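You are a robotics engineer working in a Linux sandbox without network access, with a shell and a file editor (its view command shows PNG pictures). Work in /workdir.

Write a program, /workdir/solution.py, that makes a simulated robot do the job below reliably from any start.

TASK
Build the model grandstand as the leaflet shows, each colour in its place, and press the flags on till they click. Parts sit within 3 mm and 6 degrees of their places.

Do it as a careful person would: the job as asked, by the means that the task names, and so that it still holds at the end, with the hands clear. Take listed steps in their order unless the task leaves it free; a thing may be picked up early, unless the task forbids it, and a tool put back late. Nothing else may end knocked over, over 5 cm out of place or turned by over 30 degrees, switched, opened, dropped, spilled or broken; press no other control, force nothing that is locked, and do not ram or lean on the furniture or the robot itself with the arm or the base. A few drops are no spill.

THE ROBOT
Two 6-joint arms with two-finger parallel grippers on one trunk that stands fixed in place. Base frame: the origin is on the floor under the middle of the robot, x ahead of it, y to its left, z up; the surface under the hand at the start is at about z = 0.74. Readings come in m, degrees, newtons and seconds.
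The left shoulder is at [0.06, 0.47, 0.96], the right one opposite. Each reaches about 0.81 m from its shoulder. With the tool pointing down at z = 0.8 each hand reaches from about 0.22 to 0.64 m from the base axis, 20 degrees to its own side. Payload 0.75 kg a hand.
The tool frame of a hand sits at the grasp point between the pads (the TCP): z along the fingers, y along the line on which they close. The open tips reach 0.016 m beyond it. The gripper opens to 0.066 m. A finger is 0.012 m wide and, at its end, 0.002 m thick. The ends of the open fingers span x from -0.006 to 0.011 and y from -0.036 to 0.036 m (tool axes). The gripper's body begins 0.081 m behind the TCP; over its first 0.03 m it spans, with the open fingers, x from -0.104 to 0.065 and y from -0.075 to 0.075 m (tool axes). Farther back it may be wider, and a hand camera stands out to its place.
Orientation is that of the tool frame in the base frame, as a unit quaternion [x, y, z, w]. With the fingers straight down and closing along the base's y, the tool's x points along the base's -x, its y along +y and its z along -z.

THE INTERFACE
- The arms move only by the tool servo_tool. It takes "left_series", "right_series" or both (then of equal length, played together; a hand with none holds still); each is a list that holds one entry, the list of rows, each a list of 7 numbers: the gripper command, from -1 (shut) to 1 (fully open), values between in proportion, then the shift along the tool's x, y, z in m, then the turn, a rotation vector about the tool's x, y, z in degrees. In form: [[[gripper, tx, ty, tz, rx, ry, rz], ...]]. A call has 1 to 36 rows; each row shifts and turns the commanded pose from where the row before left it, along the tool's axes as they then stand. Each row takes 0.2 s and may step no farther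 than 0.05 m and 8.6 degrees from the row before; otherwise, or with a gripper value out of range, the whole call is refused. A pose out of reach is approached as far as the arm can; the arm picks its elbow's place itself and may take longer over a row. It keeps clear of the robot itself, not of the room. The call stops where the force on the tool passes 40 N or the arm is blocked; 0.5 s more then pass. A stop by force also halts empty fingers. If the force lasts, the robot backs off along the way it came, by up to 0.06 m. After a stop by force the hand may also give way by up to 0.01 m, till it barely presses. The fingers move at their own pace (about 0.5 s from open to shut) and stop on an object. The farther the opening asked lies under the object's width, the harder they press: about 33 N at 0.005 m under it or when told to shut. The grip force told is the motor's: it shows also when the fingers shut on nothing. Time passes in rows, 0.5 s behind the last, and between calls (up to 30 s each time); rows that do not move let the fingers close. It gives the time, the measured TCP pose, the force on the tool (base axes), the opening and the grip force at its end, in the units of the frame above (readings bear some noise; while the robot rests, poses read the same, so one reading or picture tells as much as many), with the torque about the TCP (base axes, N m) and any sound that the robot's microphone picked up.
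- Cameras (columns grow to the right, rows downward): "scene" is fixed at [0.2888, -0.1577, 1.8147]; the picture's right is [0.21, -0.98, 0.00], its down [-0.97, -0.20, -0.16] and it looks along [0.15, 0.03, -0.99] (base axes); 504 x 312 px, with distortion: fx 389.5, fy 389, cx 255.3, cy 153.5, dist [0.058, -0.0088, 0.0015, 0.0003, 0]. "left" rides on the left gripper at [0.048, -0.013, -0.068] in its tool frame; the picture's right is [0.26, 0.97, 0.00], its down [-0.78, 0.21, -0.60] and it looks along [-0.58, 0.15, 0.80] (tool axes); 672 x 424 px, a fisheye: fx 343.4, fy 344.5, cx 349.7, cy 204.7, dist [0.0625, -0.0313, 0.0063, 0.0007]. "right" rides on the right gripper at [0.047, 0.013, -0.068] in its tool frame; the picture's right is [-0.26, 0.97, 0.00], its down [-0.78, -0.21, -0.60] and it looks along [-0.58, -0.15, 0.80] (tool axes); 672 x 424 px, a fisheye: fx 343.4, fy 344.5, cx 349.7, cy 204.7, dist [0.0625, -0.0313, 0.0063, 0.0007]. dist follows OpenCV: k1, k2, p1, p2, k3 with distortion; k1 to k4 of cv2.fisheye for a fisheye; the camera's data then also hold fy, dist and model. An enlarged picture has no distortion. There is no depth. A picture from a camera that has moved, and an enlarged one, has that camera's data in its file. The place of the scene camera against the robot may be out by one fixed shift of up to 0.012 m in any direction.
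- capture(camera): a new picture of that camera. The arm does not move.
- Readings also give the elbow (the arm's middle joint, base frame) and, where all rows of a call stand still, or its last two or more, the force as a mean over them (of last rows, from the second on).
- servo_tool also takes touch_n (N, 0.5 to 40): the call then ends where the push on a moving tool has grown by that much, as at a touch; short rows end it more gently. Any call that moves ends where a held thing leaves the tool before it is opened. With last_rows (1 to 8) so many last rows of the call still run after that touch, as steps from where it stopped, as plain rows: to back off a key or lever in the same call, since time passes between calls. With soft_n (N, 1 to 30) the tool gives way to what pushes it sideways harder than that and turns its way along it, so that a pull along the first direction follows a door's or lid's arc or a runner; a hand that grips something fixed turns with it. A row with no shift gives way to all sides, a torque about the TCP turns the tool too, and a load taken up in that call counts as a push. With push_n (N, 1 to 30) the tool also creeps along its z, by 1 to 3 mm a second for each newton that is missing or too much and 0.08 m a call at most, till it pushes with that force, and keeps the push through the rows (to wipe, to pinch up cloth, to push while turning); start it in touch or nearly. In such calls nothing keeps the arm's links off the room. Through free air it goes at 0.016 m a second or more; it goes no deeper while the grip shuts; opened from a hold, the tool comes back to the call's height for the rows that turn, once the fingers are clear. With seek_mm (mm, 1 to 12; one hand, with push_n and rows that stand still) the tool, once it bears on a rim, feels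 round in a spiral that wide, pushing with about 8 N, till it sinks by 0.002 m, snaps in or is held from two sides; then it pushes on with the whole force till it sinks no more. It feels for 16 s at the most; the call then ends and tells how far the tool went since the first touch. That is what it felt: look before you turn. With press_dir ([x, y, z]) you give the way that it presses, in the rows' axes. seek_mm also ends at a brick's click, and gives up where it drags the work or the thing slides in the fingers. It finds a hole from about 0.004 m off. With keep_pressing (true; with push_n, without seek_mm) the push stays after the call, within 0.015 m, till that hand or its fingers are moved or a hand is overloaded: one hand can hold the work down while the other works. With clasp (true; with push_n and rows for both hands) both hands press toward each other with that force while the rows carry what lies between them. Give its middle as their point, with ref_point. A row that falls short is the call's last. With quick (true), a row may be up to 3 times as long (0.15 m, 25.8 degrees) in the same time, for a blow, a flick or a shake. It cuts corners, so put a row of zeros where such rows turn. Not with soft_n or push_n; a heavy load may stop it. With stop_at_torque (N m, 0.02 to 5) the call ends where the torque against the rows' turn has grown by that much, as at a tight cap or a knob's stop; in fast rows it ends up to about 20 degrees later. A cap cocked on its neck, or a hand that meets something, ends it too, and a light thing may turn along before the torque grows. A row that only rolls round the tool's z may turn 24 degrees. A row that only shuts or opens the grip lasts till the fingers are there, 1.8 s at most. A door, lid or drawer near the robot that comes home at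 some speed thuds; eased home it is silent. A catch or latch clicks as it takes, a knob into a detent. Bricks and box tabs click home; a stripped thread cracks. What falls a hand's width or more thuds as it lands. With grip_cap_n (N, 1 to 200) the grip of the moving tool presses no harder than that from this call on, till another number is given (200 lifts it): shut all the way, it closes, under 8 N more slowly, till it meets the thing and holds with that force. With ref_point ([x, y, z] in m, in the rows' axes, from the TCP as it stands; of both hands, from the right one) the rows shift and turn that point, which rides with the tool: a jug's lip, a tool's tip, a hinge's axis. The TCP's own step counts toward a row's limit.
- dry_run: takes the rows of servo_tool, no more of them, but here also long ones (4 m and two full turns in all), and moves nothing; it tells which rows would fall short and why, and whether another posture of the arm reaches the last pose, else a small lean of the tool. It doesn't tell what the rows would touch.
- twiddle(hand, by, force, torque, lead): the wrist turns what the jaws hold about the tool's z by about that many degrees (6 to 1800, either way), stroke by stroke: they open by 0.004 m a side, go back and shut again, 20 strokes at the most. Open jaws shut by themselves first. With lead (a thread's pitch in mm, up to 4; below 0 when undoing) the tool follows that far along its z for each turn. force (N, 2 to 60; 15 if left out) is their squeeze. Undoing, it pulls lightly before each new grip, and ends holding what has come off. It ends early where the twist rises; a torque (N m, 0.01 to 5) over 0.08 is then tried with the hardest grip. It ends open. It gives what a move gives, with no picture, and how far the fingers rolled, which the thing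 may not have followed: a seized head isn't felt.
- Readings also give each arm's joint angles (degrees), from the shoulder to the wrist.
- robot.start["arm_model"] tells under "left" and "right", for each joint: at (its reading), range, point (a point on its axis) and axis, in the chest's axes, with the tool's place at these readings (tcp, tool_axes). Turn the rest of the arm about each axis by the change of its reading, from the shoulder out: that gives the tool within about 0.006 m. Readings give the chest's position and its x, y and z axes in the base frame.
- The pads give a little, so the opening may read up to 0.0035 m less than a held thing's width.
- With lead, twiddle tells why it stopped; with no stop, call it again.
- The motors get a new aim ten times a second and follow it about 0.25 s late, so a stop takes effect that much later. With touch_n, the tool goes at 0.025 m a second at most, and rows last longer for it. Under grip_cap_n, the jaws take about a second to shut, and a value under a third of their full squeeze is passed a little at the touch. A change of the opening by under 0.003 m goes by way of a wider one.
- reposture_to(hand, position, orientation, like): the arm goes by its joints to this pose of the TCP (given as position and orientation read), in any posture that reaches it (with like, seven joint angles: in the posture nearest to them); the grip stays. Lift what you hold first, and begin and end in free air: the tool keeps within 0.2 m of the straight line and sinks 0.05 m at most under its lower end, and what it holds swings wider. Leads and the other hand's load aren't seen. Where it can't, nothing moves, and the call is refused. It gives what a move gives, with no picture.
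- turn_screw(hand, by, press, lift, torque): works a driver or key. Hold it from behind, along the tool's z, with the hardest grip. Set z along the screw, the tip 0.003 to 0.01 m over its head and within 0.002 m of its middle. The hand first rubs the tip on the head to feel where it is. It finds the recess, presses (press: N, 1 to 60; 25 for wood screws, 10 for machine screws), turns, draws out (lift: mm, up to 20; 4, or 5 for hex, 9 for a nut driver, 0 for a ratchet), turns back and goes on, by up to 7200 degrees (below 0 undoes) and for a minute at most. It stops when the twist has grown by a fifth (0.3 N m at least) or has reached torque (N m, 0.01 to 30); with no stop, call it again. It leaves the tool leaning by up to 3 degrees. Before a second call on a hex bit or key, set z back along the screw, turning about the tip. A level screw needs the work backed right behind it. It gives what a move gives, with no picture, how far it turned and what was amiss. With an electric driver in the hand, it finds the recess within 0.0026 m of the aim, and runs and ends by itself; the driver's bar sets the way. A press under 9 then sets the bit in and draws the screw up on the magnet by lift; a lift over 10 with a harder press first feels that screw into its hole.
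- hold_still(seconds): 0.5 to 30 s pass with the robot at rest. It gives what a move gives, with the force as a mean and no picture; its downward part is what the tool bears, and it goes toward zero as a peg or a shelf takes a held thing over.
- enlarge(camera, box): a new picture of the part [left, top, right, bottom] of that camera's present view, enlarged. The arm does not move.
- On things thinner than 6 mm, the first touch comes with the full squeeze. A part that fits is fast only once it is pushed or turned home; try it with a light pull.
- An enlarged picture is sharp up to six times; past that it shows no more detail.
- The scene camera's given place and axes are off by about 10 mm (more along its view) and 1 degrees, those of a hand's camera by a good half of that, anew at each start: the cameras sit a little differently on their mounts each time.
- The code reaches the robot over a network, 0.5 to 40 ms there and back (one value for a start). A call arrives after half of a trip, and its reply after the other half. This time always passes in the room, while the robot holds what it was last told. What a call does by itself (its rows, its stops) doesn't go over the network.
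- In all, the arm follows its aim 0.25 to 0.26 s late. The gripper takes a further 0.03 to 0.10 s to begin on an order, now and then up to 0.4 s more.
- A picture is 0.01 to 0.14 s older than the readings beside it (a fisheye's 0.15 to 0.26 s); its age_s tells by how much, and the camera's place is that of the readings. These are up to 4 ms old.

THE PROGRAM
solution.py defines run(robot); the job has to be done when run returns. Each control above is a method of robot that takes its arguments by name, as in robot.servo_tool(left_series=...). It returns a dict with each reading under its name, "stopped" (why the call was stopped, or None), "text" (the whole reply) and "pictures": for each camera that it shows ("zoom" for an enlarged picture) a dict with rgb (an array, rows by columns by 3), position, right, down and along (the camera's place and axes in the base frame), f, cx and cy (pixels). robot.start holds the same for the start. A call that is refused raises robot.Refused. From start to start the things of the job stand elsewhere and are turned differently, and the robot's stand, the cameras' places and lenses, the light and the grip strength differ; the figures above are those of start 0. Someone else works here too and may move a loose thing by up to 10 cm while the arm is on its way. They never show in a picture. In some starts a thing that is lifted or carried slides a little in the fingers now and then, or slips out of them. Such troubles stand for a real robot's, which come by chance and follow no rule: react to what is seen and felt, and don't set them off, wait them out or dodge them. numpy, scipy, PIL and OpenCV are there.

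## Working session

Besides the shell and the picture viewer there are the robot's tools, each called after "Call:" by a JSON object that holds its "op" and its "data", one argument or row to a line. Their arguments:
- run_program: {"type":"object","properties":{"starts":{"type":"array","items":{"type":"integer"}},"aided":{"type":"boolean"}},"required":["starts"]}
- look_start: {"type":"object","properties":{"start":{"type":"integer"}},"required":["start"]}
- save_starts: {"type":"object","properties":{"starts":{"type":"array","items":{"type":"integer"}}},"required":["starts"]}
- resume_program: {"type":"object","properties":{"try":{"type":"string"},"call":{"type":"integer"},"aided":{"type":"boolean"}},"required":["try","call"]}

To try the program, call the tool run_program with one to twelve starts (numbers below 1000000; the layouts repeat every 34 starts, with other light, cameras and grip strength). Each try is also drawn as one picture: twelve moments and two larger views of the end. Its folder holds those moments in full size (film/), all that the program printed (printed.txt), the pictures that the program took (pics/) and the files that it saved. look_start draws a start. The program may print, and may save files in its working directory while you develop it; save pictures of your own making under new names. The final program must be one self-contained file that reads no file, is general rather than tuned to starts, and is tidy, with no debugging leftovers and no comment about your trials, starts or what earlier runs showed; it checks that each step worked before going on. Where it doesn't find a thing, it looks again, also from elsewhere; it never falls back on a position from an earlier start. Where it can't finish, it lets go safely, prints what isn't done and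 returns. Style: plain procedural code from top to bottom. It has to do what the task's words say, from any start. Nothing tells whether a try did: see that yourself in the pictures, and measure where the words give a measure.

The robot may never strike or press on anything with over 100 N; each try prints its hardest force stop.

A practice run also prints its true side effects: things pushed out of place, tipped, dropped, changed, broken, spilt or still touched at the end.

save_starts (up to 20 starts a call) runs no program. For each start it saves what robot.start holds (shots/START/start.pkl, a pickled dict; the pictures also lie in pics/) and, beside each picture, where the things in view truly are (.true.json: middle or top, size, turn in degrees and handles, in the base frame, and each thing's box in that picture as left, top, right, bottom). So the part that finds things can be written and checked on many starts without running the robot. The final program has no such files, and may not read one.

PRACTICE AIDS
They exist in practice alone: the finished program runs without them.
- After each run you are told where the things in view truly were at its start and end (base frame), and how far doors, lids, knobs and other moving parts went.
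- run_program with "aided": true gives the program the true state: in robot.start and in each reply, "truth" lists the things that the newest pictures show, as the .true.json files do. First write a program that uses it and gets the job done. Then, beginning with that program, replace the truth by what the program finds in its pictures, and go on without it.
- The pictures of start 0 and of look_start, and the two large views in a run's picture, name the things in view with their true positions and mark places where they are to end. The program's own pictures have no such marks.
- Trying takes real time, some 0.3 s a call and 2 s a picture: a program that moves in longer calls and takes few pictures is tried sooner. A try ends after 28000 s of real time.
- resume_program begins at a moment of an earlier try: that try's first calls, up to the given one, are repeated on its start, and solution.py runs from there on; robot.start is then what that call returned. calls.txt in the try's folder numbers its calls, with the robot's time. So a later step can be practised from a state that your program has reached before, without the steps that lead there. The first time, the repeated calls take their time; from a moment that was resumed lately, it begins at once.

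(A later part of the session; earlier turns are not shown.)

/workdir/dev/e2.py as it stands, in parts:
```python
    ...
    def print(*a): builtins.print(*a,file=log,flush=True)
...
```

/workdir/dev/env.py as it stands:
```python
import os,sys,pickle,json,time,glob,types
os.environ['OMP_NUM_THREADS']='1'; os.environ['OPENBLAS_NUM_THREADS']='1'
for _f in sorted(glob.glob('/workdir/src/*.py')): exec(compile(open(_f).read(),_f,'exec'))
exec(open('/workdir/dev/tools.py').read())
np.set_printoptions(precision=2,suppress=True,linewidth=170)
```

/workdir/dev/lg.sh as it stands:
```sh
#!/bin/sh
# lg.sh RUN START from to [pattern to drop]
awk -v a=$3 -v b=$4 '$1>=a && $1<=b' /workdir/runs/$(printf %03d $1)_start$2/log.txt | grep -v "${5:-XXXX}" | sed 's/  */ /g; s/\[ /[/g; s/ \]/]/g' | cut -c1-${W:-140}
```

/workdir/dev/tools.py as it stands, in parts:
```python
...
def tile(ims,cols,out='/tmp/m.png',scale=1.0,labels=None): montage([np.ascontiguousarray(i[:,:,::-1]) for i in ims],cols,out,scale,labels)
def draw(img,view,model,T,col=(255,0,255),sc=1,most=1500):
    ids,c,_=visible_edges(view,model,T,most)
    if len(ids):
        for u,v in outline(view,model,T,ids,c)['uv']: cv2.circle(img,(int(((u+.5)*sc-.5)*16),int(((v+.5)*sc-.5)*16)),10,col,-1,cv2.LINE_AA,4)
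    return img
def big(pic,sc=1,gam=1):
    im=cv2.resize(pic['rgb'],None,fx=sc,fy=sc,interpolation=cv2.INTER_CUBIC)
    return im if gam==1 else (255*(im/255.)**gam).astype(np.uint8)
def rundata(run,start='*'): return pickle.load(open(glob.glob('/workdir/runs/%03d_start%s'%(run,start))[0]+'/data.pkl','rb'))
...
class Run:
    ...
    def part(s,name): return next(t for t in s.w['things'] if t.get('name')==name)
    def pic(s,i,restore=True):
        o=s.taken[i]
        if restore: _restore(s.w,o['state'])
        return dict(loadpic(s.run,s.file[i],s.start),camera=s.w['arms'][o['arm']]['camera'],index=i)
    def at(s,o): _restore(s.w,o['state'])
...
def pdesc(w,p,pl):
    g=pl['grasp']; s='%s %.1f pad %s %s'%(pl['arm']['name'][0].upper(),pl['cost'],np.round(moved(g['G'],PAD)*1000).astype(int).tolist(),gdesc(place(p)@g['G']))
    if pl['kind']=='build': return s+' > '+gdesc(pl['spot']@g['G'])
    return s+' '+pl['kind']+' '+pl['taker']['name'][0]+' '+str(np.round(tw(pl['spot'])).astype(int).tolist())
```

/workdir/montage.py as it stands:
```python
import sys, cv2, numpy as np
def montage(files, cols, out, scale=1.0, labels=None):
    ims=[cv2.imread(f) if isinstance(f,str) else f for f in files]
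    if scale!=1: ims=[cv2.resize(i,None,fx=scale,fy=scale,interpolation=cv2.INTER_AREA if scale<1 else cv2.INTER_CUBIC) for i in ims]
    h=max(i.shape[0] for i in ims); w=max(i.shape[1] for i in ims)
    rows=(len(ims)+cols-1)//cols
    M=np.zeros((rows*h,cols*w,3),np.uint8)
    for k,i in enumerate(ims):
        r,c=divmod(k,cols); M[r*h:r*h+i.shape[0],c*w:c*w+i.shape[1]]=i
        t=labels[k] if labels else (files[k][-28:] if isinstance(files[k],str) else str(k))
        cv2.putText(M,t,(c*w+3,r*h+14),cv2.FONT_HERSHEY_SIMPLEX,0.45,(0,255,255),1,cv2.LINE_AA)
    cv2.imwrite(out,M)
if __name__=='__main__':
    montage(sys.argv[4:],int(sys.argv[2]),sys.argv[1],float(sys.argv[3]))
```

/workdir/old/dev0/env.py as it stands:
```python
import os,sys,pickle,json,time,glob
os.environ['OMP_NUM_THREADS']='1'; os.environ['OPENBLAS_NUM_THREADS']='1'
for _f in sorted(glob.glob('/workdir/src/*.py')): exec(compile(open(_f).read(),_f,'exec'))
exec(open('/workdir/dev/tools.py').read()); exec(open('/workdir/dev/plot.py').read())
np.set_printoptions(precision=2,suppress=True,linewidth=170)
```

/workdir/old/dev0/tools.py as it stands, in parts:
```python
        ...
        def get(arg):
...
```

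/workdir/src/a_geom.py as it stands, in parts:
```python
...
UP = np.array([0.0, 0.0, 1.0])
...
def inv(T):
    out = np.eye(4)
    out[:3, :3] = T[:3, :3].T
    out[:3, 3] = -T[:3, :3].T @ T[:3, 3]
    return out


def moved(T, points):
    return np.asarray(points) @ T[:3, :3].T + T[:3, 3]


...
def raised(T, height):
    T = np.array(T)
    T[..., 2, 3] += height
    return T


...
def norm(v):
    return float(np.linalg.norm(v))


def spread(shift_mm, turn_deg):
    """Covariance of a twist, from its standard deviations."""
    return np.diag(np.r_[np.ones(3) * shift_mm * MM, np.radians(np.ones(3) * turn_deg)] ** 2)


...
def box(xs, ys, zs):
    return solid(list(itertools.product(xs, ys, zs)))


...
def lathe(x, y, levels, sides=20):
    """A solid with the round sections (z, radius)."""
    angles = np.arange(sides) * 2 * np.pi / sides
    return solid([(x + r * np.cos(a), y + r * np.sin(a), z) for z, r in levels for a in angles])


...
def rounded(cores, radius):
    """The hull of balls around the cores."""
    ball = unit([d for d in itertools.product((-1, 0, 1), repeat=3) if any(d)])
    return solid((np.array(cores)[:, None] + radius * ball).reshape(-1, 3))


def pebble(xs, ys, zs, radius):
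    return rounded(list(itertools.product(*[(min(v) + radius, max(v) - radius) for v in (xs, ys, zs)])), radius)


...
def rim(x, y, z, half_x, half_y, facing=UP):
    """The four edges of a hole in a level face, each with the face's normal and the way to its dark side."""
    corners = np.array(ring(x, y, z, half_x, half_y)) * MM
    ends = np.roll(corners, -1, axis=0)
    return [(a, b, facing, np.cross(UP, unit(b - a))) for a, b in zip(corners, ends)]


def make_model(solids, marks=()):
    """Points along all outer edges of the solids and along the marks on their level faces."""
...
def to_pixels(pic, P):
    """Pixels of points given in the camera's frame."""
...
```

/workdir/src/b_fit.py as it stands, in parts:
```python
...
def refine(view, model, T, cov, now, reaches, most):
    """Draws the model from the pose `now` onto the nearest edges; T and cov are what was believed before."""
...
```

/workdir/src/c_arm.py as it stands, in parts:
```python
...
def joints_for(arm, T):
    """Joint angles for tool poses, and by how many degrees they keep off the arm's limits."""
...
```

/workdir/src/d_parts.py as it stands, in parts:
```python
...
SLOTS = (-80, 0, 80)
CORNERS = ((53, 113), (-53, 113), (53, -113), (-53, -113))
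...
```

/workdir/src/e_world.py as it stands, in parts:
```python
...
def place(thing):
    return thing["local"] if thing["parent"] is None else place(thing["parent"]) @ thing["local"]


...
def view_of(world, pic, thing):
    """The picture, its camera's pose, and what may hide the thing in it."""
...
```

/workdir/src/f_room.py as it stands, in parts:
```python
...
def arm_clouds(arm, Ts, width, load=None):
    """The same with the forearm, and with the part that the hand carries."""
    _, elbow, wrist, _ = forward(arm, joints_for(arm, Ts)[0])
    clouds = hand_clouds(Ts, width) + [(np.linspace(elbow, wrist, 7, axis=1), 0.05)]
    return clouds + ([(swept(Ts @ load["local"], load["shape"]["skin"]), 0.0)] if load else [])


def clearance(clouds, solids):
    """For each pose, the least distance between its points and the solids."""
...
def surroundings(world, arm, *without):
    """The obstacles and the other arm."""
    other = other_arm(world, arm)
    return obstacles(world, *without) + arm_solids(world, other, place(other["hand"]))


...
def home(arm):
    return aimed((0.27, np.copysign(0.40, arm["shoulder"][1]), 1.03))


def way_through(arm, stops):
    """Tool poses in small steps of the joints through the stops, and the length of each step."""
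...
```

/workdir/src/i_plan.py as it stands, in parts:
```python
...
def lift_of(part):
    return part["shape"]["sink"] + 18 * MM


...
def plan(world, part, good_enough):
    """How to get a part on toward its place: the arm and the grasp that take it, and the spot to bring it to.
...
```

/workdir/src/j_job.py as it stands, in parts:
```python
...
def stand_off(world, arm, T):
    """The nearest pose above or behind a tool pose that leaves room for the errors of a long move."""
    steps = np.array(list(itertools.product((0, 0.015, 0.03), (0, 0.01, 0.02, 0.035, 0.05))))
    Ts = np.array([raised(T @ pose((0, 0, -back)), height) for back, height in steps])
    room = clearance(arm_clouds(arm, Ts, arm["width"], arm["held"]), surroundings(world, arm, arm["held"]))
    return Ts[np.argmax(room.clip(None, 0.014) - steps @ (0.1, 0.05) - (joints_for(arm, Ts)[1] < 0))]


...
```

View /tmp/m.png

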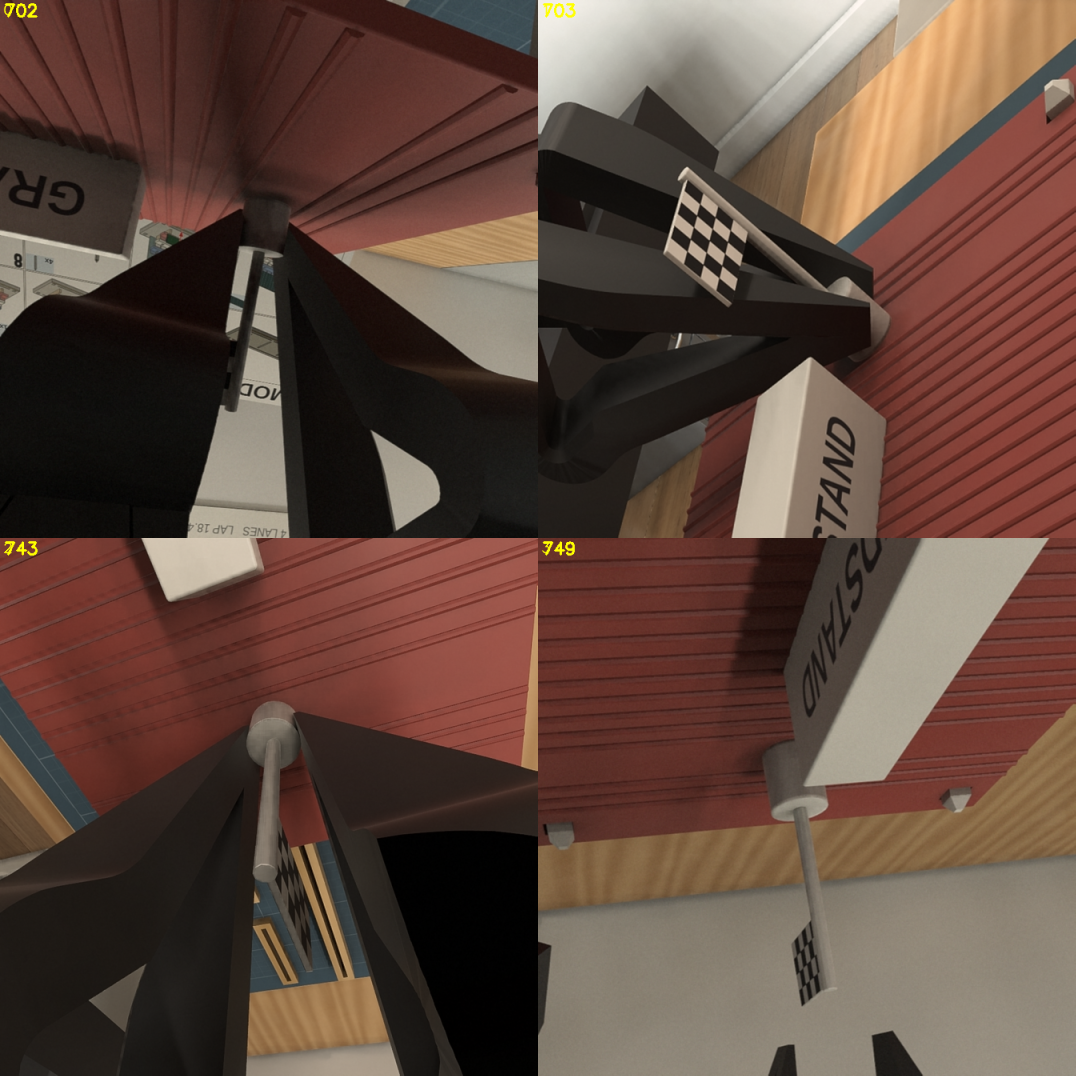

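```bash
cd /workdir && dev/lg.sh 22 1 291 316 'fingers [lr][ei]\|fit.*kit' | sed 's/ min.*tw//; s/ sd.*//'
```

```text
 291 422.0 fit 291 R green figure score 0.66 n 148 strain 0.3 d [-0.45 -0.02 -0.36 -0.08 0.45 0.27]
 291 422.0 PLAN green figure right 1.5 pad [1.04 -0.01 17.07] w 15.0 tilt 0 az 4 build 
 292 428.5 drive r 27 free miss [0.46 -0.35 2.5] 0.34 F [2.9 3.4 4.8] w 13.8
 292 428.5 fingers l 66.0 -> 66.0
 293 434.2 drive l 22 free miss [-2.71 -1.64 -1.87] 0.18 F [0. -0.8 2.9] w 66.0
 294 434.2 fit 294 R white row score 0.63 n 363 strain 2.3 d [0.1 -0.19 0.03 0.05 -0.21 -0.23]
 294 434.2 fit 294 R green figure score 0.61 n 149 strain 0.9 d [-0.18 -0.05 -0.08 -0.15 -0.37 -0.3]
 295 434.2 fit 295 L white row score 0.73 n 500 strain 0.9 d [0.32 -1.77 0.65 -0.27 0.16 -0.17]
 295 434.2 fit 295 L green figure score 0.50 n 203 strain 0.6 d [0.27 0. 0.04 -0.03 0.18 -0.14]
 295 434.2 fit 295 L green figure score 0.58 n 189 strain 0.1 d [1.42 -0.57 -0.15 -0.87 -1.87 0.26]
 295 434.2 off green figure [1.21 -1.95 35.52 -0.97 -2.58 0.38]
 296 436.4 drive r 4 free miss [0.29 -0.83 -2.34] 0.34 F [-6.9 -8.6 -0.3] w 13.8
 297 438.3 drive r 5 free miss [1.71 1.09 1.79] 0.50 F [-5.8 -6.3 1.1] w 13.8
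 298 438.3 fit 298 R white row score 0.66 n 243 strain 1.4 d [0.84 -0.15 0.27 -0. -0.02 0.22]
 298 438.3 fit 298 R green figure score 0.61 n 152 strain 8.3 d [-1.14 0.42 0.51 0.69 1.43 -0.12]
 299 438.3 fit 299 L white row score 0.74 n 500 strain 2.2 d [-0.37 0.38 -0.27 0.08 0.05 -0.03]
 299 438.3 fit 299 L green figure score 0.46 n 217 strain 1.7 d [0.2 0.03 0.16 -0.19 0.1 0.02]
 299 438.3 fit 299 L green figure score 0.57 n 200 strain 0.2 d [1.75 -0.33 0.13 -0.61 -2.47 0.86]
 299 438.3 off green figure [1.88 1.39 12.63 0.19 -1.45 0.76]
 300 441.1 drive r 7 free miss [-0.17 -0.83 -0.08] 0.15 F [-11.8 -14.2 -0.6] w 13.8
 301 443.2 drive r 6 CONTACT miss [-0.02 -0.92 0.01] 0.23 F [-3.7 -5.1 1.6] w 13.8
 302 443.2 fit 302 R white row score 0.66 n 239 strain 5.5 d [-0.23 -0.09 -0.16 0.06 -0.25 0.06]
 302 443.2 fit 302 R green figure score 0.64 n 142 strain 0.6 d [-0.43 -0.25 0.13 -0.5 0.15 -0.22]
 303 443.2 fit 303 L white row score 0.72 n 473 strain 3.0 d [-0.5 -0.4 -0. -0.07 0.04 -0.02]
 303 443.2 fit 303 L green figure score 0.52 n 204 strain 1.2 d [-0.18 -0.01 -0.16 0.06 -0.24 -0.]
 303 443.2 fit 303 L green figure score 0.54 n 205 strain 0.0 d [-0.38 0.09 -0.06 0.32 -0.27 -0.29]
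 303 443.2 off green figure [0.83 -1.08 2.3 -0.68 0.22 -0.27]
 304 445.2 drive r 3 CONTACT miss [0.16 -0.33 2.09] 0.20 F [14.6 16.8 -0.6] w 13.8
 305 445.2 fit 305 R white row score 0.41 n 233 strain 18.8 d [-0.21 0.95 -0.58 -0.26 0.25 -0.14]
 305 445.2 fit 305 R green figure score 0.68 n 140 strain 0.0 d [-0.01 -0.02 0.01 -0.05 0.1 0.08]
 306 445.2 fit 306 L white row score 0.67 n 445 strain 2.8 d [-0.21 0.35 0.02 -0.05 0.02 0.04]
 306 445.2 fit 306 L green figure score 0.49 n 205 strain 2.0 d [0.16 0.12 -0.12 0.03 -0.06 -0.37]
 306 445.2 fit 306 L green figure score 0.55 n 224 strain 0.2 d [-1.15 1.07 -0.36 2.06 2.54 -0.43]
 306 445.2 off green figure [-1.09 0.2 0.06 2.47 2.4 -0.11]
 307 448.6 drive r 10 CONTACT miss [0.51 0.25 3.6] 0.19 F [-11.5 -13.7 2.8] w 13.8
 308 448.6 fit 308 R white row score 0.65 n 240 strain 2.4 d [-0.02 0.33 -0.3 -0.09 0.08 -0.05]
 308 448.6 fit 308 R green figure score 0.62 n 132 strain 3.6 d [0.62 -0.67 0.19 -1.24 -1.65 0.16]
 309 448.6 fit 309 L white row score 0.75 n 443 strain 1.4 d [0.19 0.26 0.16 0.03 -0.03 0.01]
 309 448.6 fit 309 L green figure score 0.54 n 195 strain 1.4 d [0.38 -0.15 0.05 -0.32 -0.31 -0.18]
 309 448.6 fit 309 L green figure score 0.57 n 211 strain 0.1 d [-0.61 0.39 -0.38 1.18 2.18 -0.31]
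 309 448.6 off green figure [1.09 -0.64 -0.15 -1.45 -2.04 -0.04]
 310 450.1 drive r 1 CONTACT miss [0. 0. 0.1] 0.00 F [0.5 2.5 -0.7] w 13.8
 311 451.0 fingers r 23.0 -> 22.7
 312 453.0 drive r 5 free miss [-0.82 -1.27 -2.72] 0.40 F [0.6 1. -5.8] w 22.7
 313 453.0 fit 313 R white row score 0.69 n 318 strain 3.4 d [-0.18 -0.27 0.11 0.1 -0.31 -0.05]
 313 453.0 fit 313 R green figure score 0.77 n 178 strain 1.4 d [-0.15 0.46 -0.21 1.33 0.92 -0.49]
 314 453.0 fit 314 L white row score 0.77 n 494 strain 1.3 d [-0.18 -0.32 0.08 -0.02 0.02 -0.04]
 314 453.0 fit 314 L green figure score 0.57 n 293 strain 0.8 d [-0.12 -0.04 -0.06 -0.01 -0.03 0.24]
 314 453.0 fit 314 L green figure score 0.65 n 298 strain 1.4 d [-2.92 1.49 0.97 0.87 1.46 0.77]
 314 453.0 off green figure [-2.04 1.33 0.71 0.73 0.36 0.26]
 314 453.0 TROUBLE the green figure doesn't sit right
 314 453.0 STEP green figure
 314 453.0 PLAN green figure right 2.0 pad [-1.5 0. 17.3] w 15.0 tilt 44 az 1 build 
 315 460.2 drive l 22 free miss [-0.36 0.94 0.88] 0.83 F [7.4 -2.6 2.7] w 66.0
 315 460.2 fingers r 23.0 -> 22.7
```

```bash
cd /workdir && cat >> dev/tools.py <<'EOF'
def at_step(run,start,index,name=None):
    R=Run(run,start); o=[o for o in R.obs if o.get('step') and o['index']==index][0]; R.at(o)
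    for a,g in zip(R.w['arms'],o['grasps']): a['grasp']=g
    return R,R.w,R.part(o['step'])
EOF
cat > /tmp/e.py <<'EOF'
exec(open('/workdir/dev/env.py').read())
R,w,p=at_step(22,1,491)
pl=plan(w,p,7); print(pdesc(w,p,pl)); arm=pl['arm']
T=stand_off(w,arm,raised(pl['spot'],lift_of(p))@inv(p['local']))
print(arm['joints'],joints_for(arm,T), arm['limits'])
S=surroundings(w,arm,p)
print(clearance(arm_clouds(arm,np.array([place(arm['hand']),T,home(arm)]),arm['width'],p),S))
for a,b in ((place(arm['hand']),home(arm)),(home(arm),T),(raised(T,0.09),T),(raised(T,0.04),T)):
    Ts,l=way_through(arm,[a,b]); print(np.round(clearance(arm_clouds(arm,Ts,arm['width'],p),S)*1000)[::3])
print(w['leaflet']['local'][:3,3])
EOF
python /tmp/e.py
```

```text
R 0.9 pad [0, 0, 104] tilt 45 az -88 > tilt 45 az 90
[ 26.23  29.36  91.44 -40.78  85.57 133.83] (array([ 41.18,  48.06,  57.6 ,  45.07,  50.42, -71.51]), np.float64(17.940735121128526)) [[-175.  175.]
 [-104.   70.]
 [   2.  178.]
 [-175.  175.]
 [-105.  126.]
 [-175.  175.]]
[0.02 0.01 0.04]
[23. 31. 34. 40. 40. 40. 40. 40. 40. 40. 40. 40. 40. 40. 40. 40. 40. 40. 40. 40. 40. 40. 40. 40. 40. 40.]
[40. 40. 40. 40. 40. 40. 40. 40. 40. 40. 40. 40. 40. 31. 19.  7.  7. -1. -2. -2.  3.]
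[20. 11. 11. 10.]
[10. 10.]
[ 0.17 -0.08 -0.02]
```

```bash
cd /workdir && cat > /tmp/e.py <<'EOF'
exec(open('/workdir/dev/env.py').read())
ims=[]
for s,idx,name in ((1,313,'green figure'),(1,314,'green figure'),(1,299,'green figure'),(2,295,'yellow figure'),(2,333,'green figure'),(2,375,'orange figure')):
    R=Run(22,s); pic=R.pic(idx); o=[o for o in R.obs if o.get('index')==idx and o.get('thing')==name][-1]; R.at(o); t=R.part(name)
    uv=to_pixels(pic,moved(inv(place(pic['camera']))@o['pose'],t['shape']['middle'])).astype(int).clip(130,541)
    im=big(pic,2,0.7).copy(); draw(im,view_of(R.w,pic,t),t['shape'],o['pose'],(255,0,255),2,400)
    ims.append(im[2*uv[1]-240:2*uv[1]+240,2*uv[0]-240:2*uv[0]+240]); print(o['score'])
tile(ims,3)
EOF
python /tmp/e.py
```

```text
0.7664693815414063
0.6451015402157442
0.5696529114458861
0.6320265612657591
0.6675271020269375
0.6230061666953656
```

View /tmp/m.png

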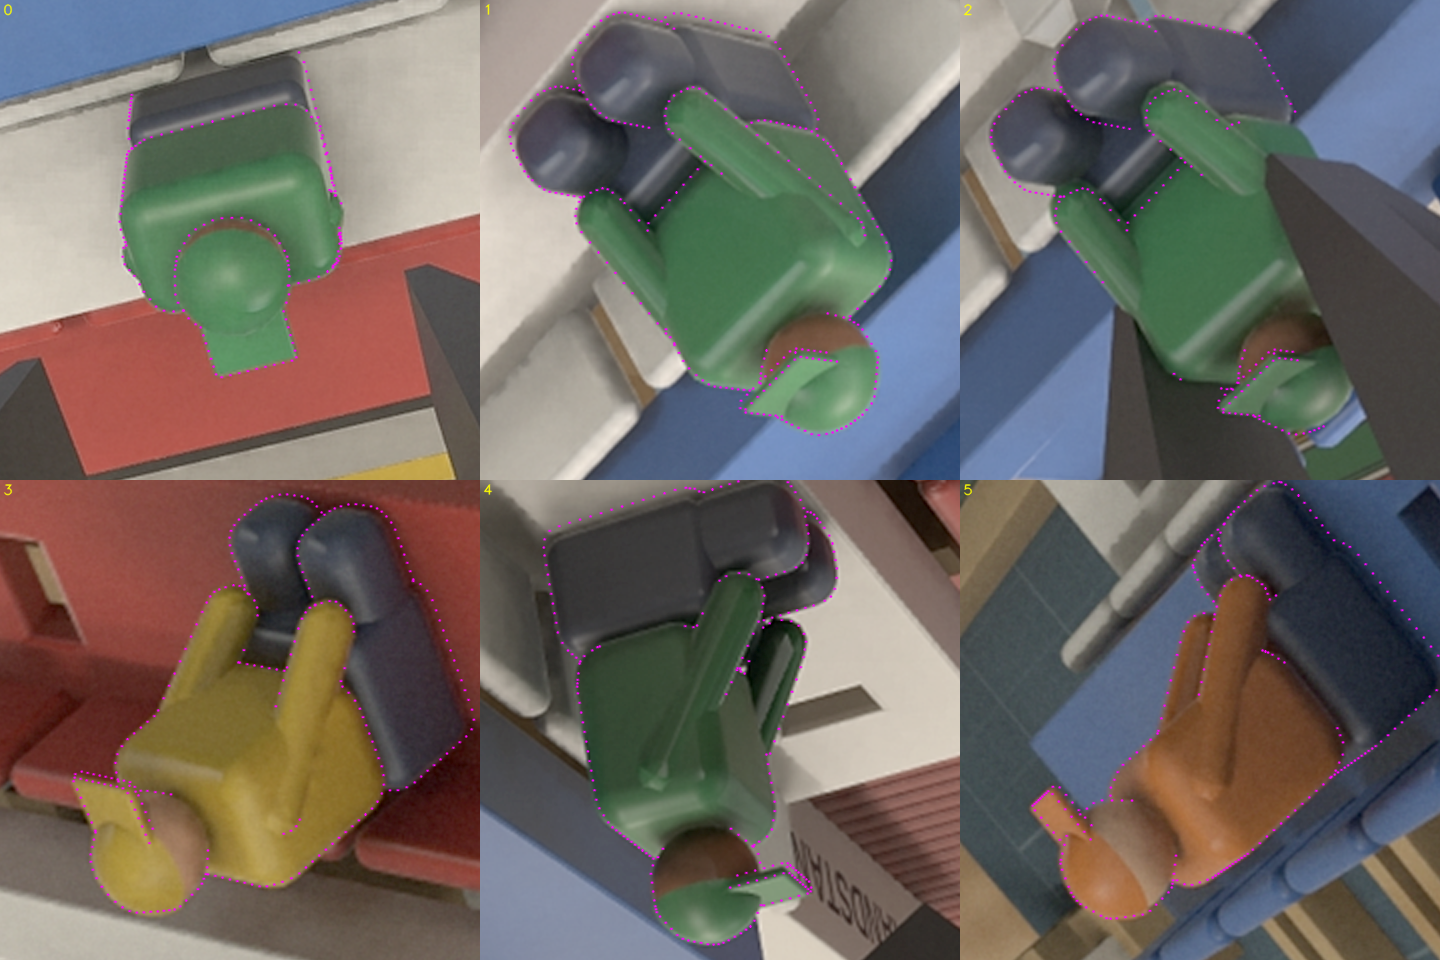

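```bash
cd /workdir && cat > dev/calib.py <<'EOF'
exec(open('/workdir/dev/env.py').read())
def collect(runs,word,most):
    out=[]
    for run,s in runs:
        R=Run(run,s)
        os_={o['index']:o for o in R.obs if o.get('thing') and word in o['thing'] and o['score']>0.45}
        for i,o in os_.items():
            if i not in R.taken or i<60: continue
            pic=R.pic(i)
            if pic.get('model')=='fisheye': continue
            R.at(o); t=R.part(o['thing']); v=view_of(R.w,pic,t)
            near=[b for b in v[2] if norm(b['middle']-o['pose'][:3,3])<b['radius']+0.12]
            out.append([(v[0],v[1],near),o['pose'],o['prior']+spread(0.5,1),o['pose']])
    return out[::max(1,len(out)//most)]
def tune(make,p,data,steps=(0.4,0.2),skip=()):
    def score(p,keep=False):
        m=make(p); rs=[refine(v,m,T,c,now,(3,2),250) for v,T,c,now in data]
        if keep:
            for d,r in zip(data,rs): d[3]=r['pose']
        return np.mean([r['score'] for r in rs if r['count']>30])
    best=score(p,True); print('start',len(data),best,flush=True)
    for st in steps:
        for k in p:
            if k in skip: continue
            for sg in (1,-1):
                ok=False
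                while True:
                    q=dict(p,**{k:round(p[k]+sg*st,2)})
                    try: s=score(q)
                    except Exception: break
                    if s>best+0.001: p,best,ok=q,score(q,True),True
                    else: break
                if ok: break
        print(st,best,p,flush=True)
    return p
EOF
cat > /tmp/f.py <<'EOF'
exec(open('/workdir/dev/calib.py').read())
def make(p):
    g=types.SimpleNamespace(**p)
    hips, torso = ((g.hx0, g.hx1), (-g.hy, g.hy), (g.hz0, g.hz1)), ((g.tx0, g.tx1), (-g.ty, g.ty), (g.tz0, g.tz1))
    head = [(g.hz + g.hr * np.sin(a), g.hr * np.cos(a)) for a in np.radians((-60, -20, 15, 50, 80))]
    solids = [pebble(*hips, g.hrad), pebble(*torso, g.trad), lathe(g.hx, 0, head, 12), box((g.cx, -2), (-g.cy, g.cy), (g.cz, g.cz+0.7))]
    for side in (-1, 1):
        solids.append(pebble((g.lx, -4), (g.ly0 * side, g.ly1 * side), (g.lz0, g.lz1), g.lrad))
        solids.append(rounded([(g.ax0, g.ay0 * side, g.az0), (g.ax1, g.ay1 * side, g.az1)], g.ar))
    return make_model(solids)
p=dict(hz0=0.4,lz0=0.7,hx0=-6,hx1=6,hy=7,hz1=8.8,hrad=1.3,tx0=-4.5,tx1=5.5,ty=7.5,tz0=8.7,tz1=21.8,trad=2.4,hz=25.2,hr=4.2,hx=0,cx=-6.6,cy=2.9,cz=26.1,lx=-12,ly0=0.6,ly1=6.5,lz1=6.3,lrad=1.8,ax0=0,ay0=6.4,az0=18.7,ax1=-7,ay1=5,az1=8.3,ar=1.9)
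tune(make,p,collect([(22,1),(22,2)],'figure',28),skip=('hx1',))
EOF
cat > /tmp/g.py <<'EOF'
exec(open('/workdir/dev/calib.py').read())
def make(p):
    g=types.SimpleNamespace(**p)
    cloth = box((-g.ct, g.ct), (g.cy0, g.cy1), (g.cz0, g.cz1))
    return make_model([lathe(0, 0, [(g.z0, g.r), (g.z1, g.r)], 16), lathe(0, 0, [(g.z1, g.pr), (g.top, g.pr)], 8), cloth])
p=dict(z0=0,r=6.5,z1=12.9,pr=1.65,top=54,ct=0.6,cy0=-25.6,cy1=-1.6,cz0=37,cz1=53)
tune(make,p,collect([(22,2)],'flag',28))
EOF
(time python /tmp/f.py) > /tmp/f.out 2>&1 & (python /tmp/g.py; cd /workdir; dev/lg.sh 22 2 671 704 'fingers [lr][ei]\|fit.*kit\|drive\|roof score' | sed 's/ min.*tw//; s/ sd.*//'); wait; cat /tmp/f.out
```

```text
start 26 0.7945832788091126
0.4 0.7945832788091126 {'z0': 0, 'r': 6.5, 'z1': 12.9, 'pr': 1.65, 'top': 54, 'ct': 0.6, 'cy0': -25.6, 'cy1': -1.6, 'cz0': 37, 'cz1': 53}
0.2 0.8046827143221061 {'z0': -0.2, 'r': 6.5, 'z1': 12.9, 'pr': 1.65, 'top': 54, 'ct': 0.6, 'cy0': -25.4, 'cy1': -1.6, 'cz0': 37, 'cz1': 53}
 671 1046.2 off roof [-0.28 -0.39 0.22 0.02 0. 0.08]
 671 1046.2 STEP left flag
 671 1046.2 PLAN left flag left 4.0 pad [0. 0. 10.] w 13.0 tilt 45 az -22 build 
 673 1053.6 fingers l 21.0 -> 21.3
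 675 1059.8 fit 675 L left flag score 0.65 n 252 strain 0.1 d [-0.04 -0.04 -0.05 -0.01 -0.02 0.01]
 676 1059.8 fit 676 L left flag score 0.82 n 252 strain 12.1 d [0.64 -1.51 -0.44 0.29 -0.16 0.24]
 679 1064.4 fit 679 L left flag score 0.74 n 200 strain 0.4 d [0.2 -0.31 -0.03 0.07 -0.02 0.06]
 682 1067.9 fingers l 0.0 -> 11.0
 684 1070.0 fit 684 L left flag score 0.47 n 98 strain 6.4 d [-2.22 0.79 1.34 0.16 0.69 -0.07]
 684 1070.0 fit 684 L left flag score 0.50 n 113 strain 1.1 d [-4.1 0.75 1.74 -0.22 1.2 -0.92]
 684 1070.0 PLAN left flag left 2.1 pad [4.16 -0.77 8.21] w 13.0 tilt 44 az -21 build 
 685 1074.6 fingers r 66.0 -> 65.7
 687 1080.3 fit 687 L left flag score 0.84 n 108 strain 1.2 d [0.28 0.17 -0.01 0.36 0.24 2.77]
 688 1080.3 fit 688 R left flag score 0.60 n 215 strain 14.5 d [1.35 -0.31 -0.23 0.05 0. -8.7]
 688 1080.3 off left flag [3.45 0.89 24.4 0.26 0.09 -5.24]
 691 1084.9 fit 691 L left flag score 0.81 n 97 strain 0.4 d [-0.07 0. 0.04 0.05 0.05 -0.01]
 692 1084.9 fit 692 R left flag score 0.48 n 205 strain 1.5 d [0.3 -0.12 0.06 -0.01 0.14 -0.11]
 692 1084.9 fit 692 R left flag score 0.84 n 191 strain 1.6 d [-0.6 1.41 -0.18 0.16 0.31 -9.89]
 692 1084.9 off left flag [-1.74 0.05 10.91 0.3 0.61 -9.81]
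 696 1096.7 fit 696 L left flag score 0.78 n 101 strain 3.4 d [0.29 -1.32 0.26 -0.01 -0.06 0.25]
 697 1096.7 fit 697 R left flag score 0.85 n 194 strain 4.6 d [0.71 -0.11 0.07 -0.22 -0.1 -0.13]
 697 1096.7 off left flag [0.33 -0.37 6.46 -0.57 -0.08 0.66]
 699 1099.6 fit 699 L left flag score 0.79 n 101 strain 0.5 d [-0.3 -0.1 0.06 0.04 -0.15 -0.09]
 700 1099.6 fit 700 R left flag score 0.85 n 197 strain 3.7 d [0.62 0.03 -0. -0.13 0.02 0.1]
 700 1099.6 off left flag [0.15 -0.36 5.03 -0.32 -0.03 -0.15]
 702 1101.7 fit 702 L left flag score 0.69 n 99 strain 0.1 d [-0.11 0.03 0.04 0.21 0.02 -0.11]
 702 1101.7 NO PAINT left flag
 703 1101.7 fit 703 R left flag score 0.84 n 201 strain 6.2 d [0.63 -0.07 0.16 -0.24 -0.04 -0.06]
 703 1101.7 off left flag [0.2 0.21 0.34 -0.22 -0.41 -0.09]
start 30 0.6772983768812086
0.4 0.6913265385517672 {'hz0': 0.8, 'lz0': 0.7, 'hx0': -6, 'hx1': 6, 'hy': 7, 'hz1': 8.8, 'hrad': 1.3, 'tx0': -4.5, 'tx1': 5.5, 'ty': 7.5, 'tz0': 8.3, 'tz1': 21.8, 'trad': 2.4, 'hz': 25.2, 'hr': 4.2, 'hx': 0, 'cx': -6.6, 'cy': 2.9, 'cz': 26.1, 'lx': -12, 'ly0': 0.6, 'ly1': 6.5, 'lz1': 6.3, 'lrad': 1.8, 'ax0': 0, 'ay0': 6.4, 'az0': 18.7, 'ax1': -7, 'ay1': 5, 'az1': 8.3, 'ar': 1.9}
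0.2 0.708612720520522 {'hz0': 0.8, 'lz0': 0.9, 'hx0': -6, 'hx1': 6, 'hy': 6.8, 'hz1': 9.0, 'hrad': 1.3, 'tx0': -4.5, 'tx1': 5.5, 'ty': 7.5, 'tz0': 8.3, 'tz1': 21.8, 'trad': 2.4, 'hz': 25.2, 'hr': 4.2, 'hx': 0, 'cx': -6.4, 'cy': 2.9, 'cz': 26.1, 'lx': -12, 'ly0': 0.6, 'ly1': 6.5, 'lz1': 6.3, 'lrad': 1.8, 'ax0': 0, 'ay0': 6.4, 'az0': 18.7, 'ax1': -7, 'ay1': 5, 'az1': 8.3, 'ar': 1.9}

real	0m27.859s
user	0m27.255s
sys	0m0.468s
```

```bash
cd /workdir && for s in 1 2; do grep -B1 'STEP\|TROUBLE' runs/022_start$s/log.txt | grep ' off ' | sed 's/ min.*tw//; s/  */ /g'; done; python - <<'EOF'
exec(open('/workdir/dev/env.py').read())
import collections
d=collections.defaultdict(list)
for s in (1,2):
    for o in rundata(22,s)[0]:
        if o.get('thing') and o['score']>0: d[o['thing'].split()[-1] if 'row' not in o['thing'] else o['thing']].append(o['score'])
for k,v in d.items(): print(k,len(v),np.percentile(v,(2,10,50,90)))
EOF
```

```text
 76 113.6 off left frame [ 0. -0.26 0. -0.06 -0.01 0.02]
 113 162.5 off middle frame [ 0.33 0.13 0.01 -0.09 -0.02 -0.06]
 142 202.4 off right frame [ 0.36 0.11 -0.06 0.05 -0.12 0.17]
 174 247.1 off red row [-0.3 0.09 0.13 -0.04 0.12 -0.02]
 209 295.4 off white row [ 0.79 -0.33 0.07 0.07 -1.2 -0.02]
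 240 339.4 off blue row [ 0.76 -0.41 0.04 0.05 -1.8 0.04]
 277 399.0 off yellow figure [-0.74 0.44 0.04 0.06 -0.24 -0.09]
 314 453.0 off green figure [-2.04 1.33 0.71 0.73 0.36 0.26]
 349 502.3 off green figure [ 0.16 -0.38 -0.49 -0.31 -0.3 -0.49]
 381 548.9 off orange figure [ 0.62 0.27 -0.56 0.09 0.12 0.28]
 415 602.7 off wall [-0.22 0.43 -0.42 -0.06 0.11 -0.01]
 452 653.7 off yellow board [ 0.34 0.53 -0.04 -0.03 0.01 -0.01]
 480 692.4 off green board [ 0.57 0.07 -0.11 -0.01 -0.37 -0.02]
 92 153.9 off left frame [ 0.29 0.17 0.04 0.05 -0. 0.08]
 127 202.9 off middle frame [-0.26 -0.16 -0.04 0.11 -0.07 0.08]
 157 246.5 off right frame [ 0.55 -0.22 -0.19 0.01 -0.13 0.25]
 193 298.9 off red row [ 0.86 -0.45 0.13 -0. -0.74 0.02]
 223 352.8 off white row [-0.14 -0.31 0.14 0.03 -0.79 0.08]
 258 400.6 off blue row [ 0.49 -0.21 0.19 -0.01 -0.82 -0.16]
 295 460.0 off yellow figure [-0.36 1.44 -0.02 -0.12 -0.54 -0.56]
 333 515.1 off green figure [ 0.34 -0.46 -0.54 0.01 -0.2 -0.56]
 375 575.8 off orange figure [-0. -0.09 -0.67 0.06 -0.34 -0.41]
 409 627.5 off wall [ 0.35 0.63 -0.33 0.03 -0.01 0.09]
 445 682.4 off yellow board [ 0.19 0.66 0.26 0.04 -0.41 0.14]
 476 725.4 off green board [ 0.03 0.17 0.12 0.06 -0.17 0.22]
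 506 775.3 off back left post [ 0.59 0.21 0.88 -0.1 -0.35 0.53]
 539 823.5 off back left post [-0.22 -0.32 0.01 -0.09 -0.08 -0.1 ]
 572 881.8 off front left post [ 0.3 0.15 -0.78 0.11 0.13 -0.08]
 605 935.9 off back right post [-0.06 -0.26 0.37 0.03 -0.06 0.18]
 640 998.8 off front right post [ 0.06 0.12 -0.2 0.27 -0.06 0.38]
 671 1046.2 off roof [-0.28 -0.39 0.22 0.02 0. 0.08]
 708 1106.7 off left flag [-0.02 0.2 0.31 0.11 0.2 0.41]
kit 430 [0.52 0.65 0.8  0.95]
red row 56 [0.25 0.39 0.62 0.75]
white row 73 [0.58 0.61 0.71 0.79]
blue row 65 [0.49 0.53 0.6  0.68]
figure 157 [0.47 0.52 0.61 0.69]
roof 38 [0.65 0.67 0.75 0.84]
flag 37 [0.48 0.56 0.79 0.85]
frame 84 [0.58 0.64 0.73 0.81]
wall 29 [0.45 0.66 0.82 0.89]
board 58 [0.74 0.81 0.87 0.95]
post 68 [0.62 0.67 0.76 0.86]
```

```bash
cd /workdir && cat > /tmp/e.py <<'EOF'
exec(open('/workdir/dev/env.py').read())
ims=[]
for s,idx,name in ((1,314,'white row'),(2,193,'red row'),(2,295,'red row'),(2,375,'blue row')):
    R=Run(22,s); pic=R.pic(idx); o=[o for o in R.obs if o.get('index')==idx and o.get('thing')==name][-1]; R.at(o); t=R.part(name)
    im=big(pic,1,0.7).copy(); draw(im,view_of(R.w,pic,t),t['shape'],o['pose'],(0,255,0),1,900)
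    ims.append(im); print(o['score'])
tile(ims,2)
EOF
python /tmp/e.py
```

```text
0.7667221541981546
0.6906663399231725
0.4672851901701102
0.5999480866012007
```

View /tmp/m.png

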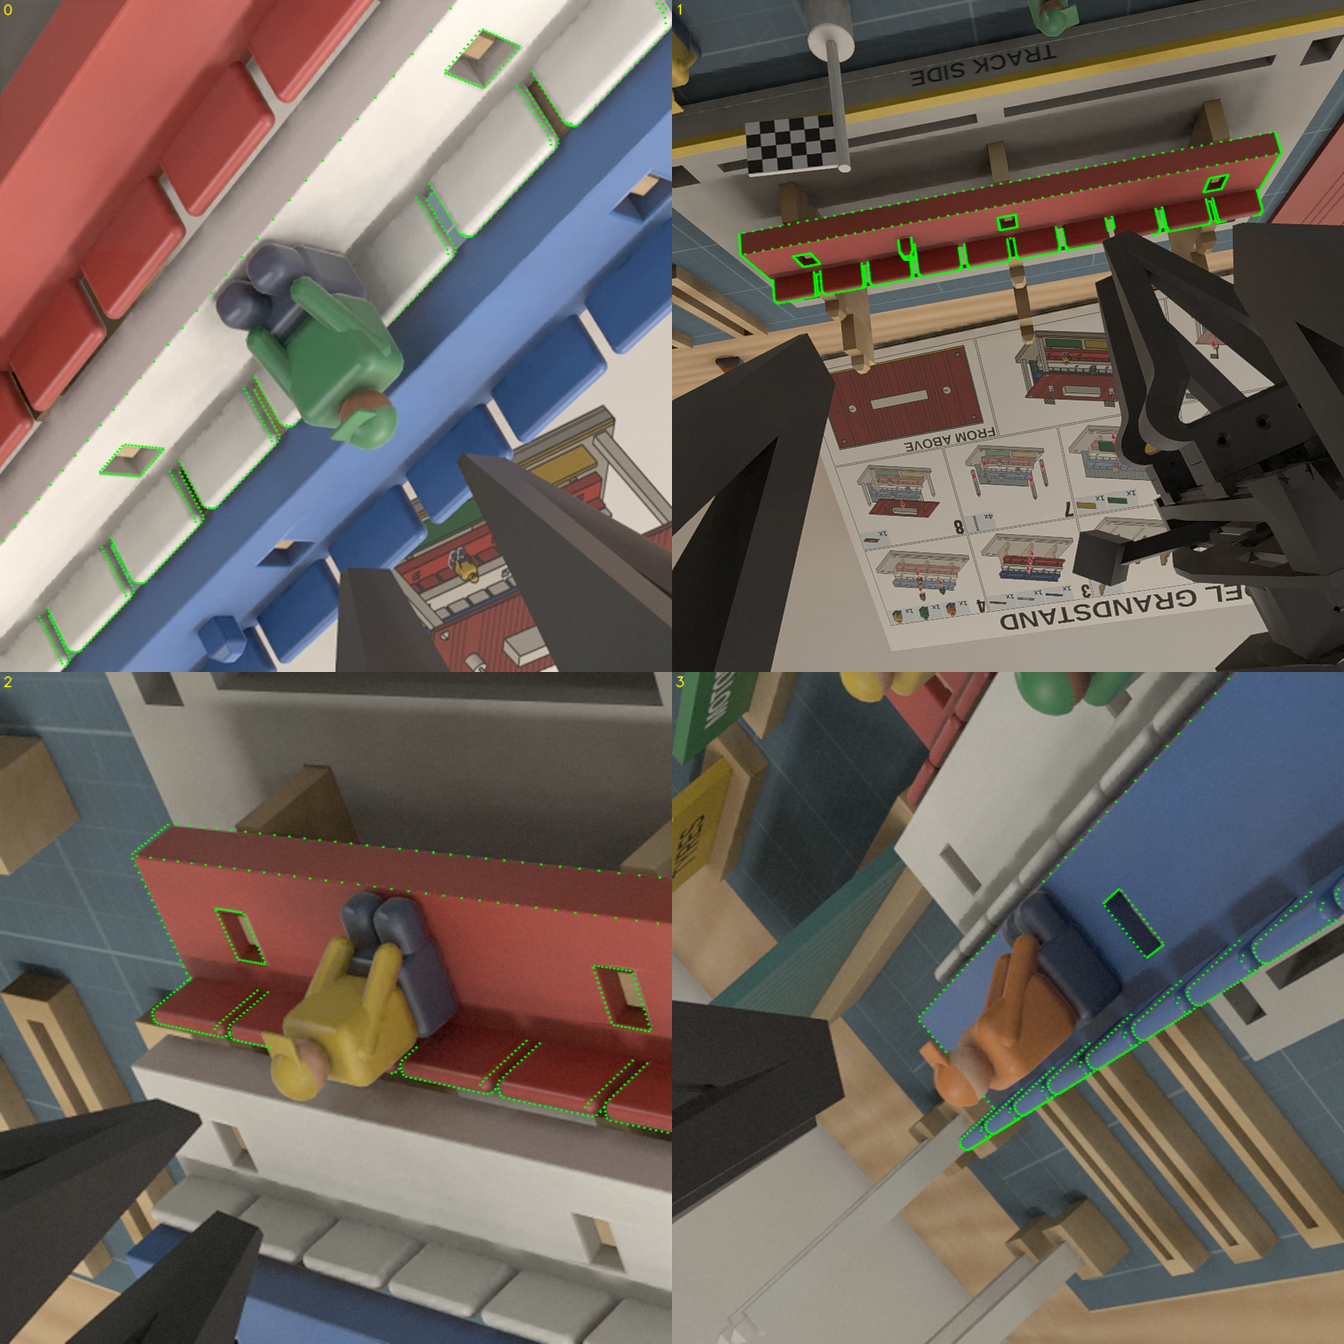

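```bash
cd /workdir && cat > /tmp/f.py <<'EOF'
exec(open('/workdir/dev/calib.py').read())
def make(p):
    g=types.SimpleNamespace(**p)
    plank = (-g.px, g.px), (-g.py, g.py), (0, g.pz)
    solids = [box(*plank)]
    solids += [pebble((g.x0,g.x1),(y-g.w,y+g.w),(g.z0,g.z1),min(g.r,(g.x1-g.x0)/2-0.01)) for y in range(-90, 100, 20)]
    marks = [edge for y in SLOTS for edge in rim(0, y, g.pz, g.hx, g.hy) + rim(0, y, 0, g.hx, g.hy, -UP)]
    return make_model(solids, marks)
p=dict(px=12,py=100,pz=8.8,x0=9.4,x1=11.8,w=8.7,z0=8,z1=19,r=1.0,hx=4.45,hy=3.45)
tune(make,p,collect([(22,1),(22,2)],'row',26),steps=(0.3,0.15),skip=('py',))
EOF
cat > /tmp/g.py <<'EOF'
exec(open('/workdir/dev/calib.py').read())
def make(p):
    g=types.SimpleNamespace(**p)
    plate, sign = box((-g.px, g.px), (-g.py, g.py), (0, g.pz)), ((-g.sx, g.sx), (-g.sy, g.sy), (g.pz, g.sz))
    pins = [lathe(0, y, [(g.pz, g.r), (g.z1, g.r), (g.z2, g.r2)], 12) for y in (-g.y, g.y)]
    marks = [edge for x, y in CORNERS for edge in rim(x, y, g.pz, g.h, g.h) + rim(x, y, 0, g.h, g.h, -UP)]
    return make_model([plate, box(*sign)] + pins, marks)
p=dict(px=63,py=124,pz=4,sx=8,sy=48,sz=26,r=2.5,z1=11.3,z2=13.1,r2=1.3,y=81,h=3.5)
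tune(make,p,collect([(22,2)],'roof',28),steps=(0.3,0.15))
EOF
(time python /tmp/f.py) > /tmp/f.out 2>&1 & python /tmp/g.py; wait; cat /tmp/f.out
```

```text
start 33 0.7665798182352197
0.3 0.7707364774288423 {'px': 63, 'py': 123.7, 'pz': 4, 'sx': 8, 'sy': 48, 'sz': 26, 'r': 2.5, 'z1': 11.3, 'z2': 12.8, 'r2': 1.3, 'y': 81, 'h': 3.5}
0.15 0.7707364774288423 {'px': 63, 'py': 123.7, 'pz': 4, 'sx': 8, 'sy': 48, 'sz': 26, 'r': 2.5, 'z1': 11.3, 'z2': 12.8, 'r2': 1.3, 'y': 81, 'h': 3.5}
start 29 0.6680474820501454
0.3 0.7973199769193811 {'px': 12, 'py': 100, 'pz': 9.1, 'x0': 8.8, 'x1': 11.8, 'w': 9.0, 'z0': 7.7, 'z1': 19, 'r': 1.0, 'hx': 4.45, 'hy': 3.45}
0.15 0.7973199769193811 {'px': 12, 'py': 100, 'pz': 9.1, 'x0': 8.8, 'x1': 11.8, 'w': 9.0, 'z0': 7.7, 'z1': 19, 'r': 1.0, 'hx': 4.45, 'hy': 3.45}

real	0m24.219s
user	0m21.225s
sys	0m0.490s
```

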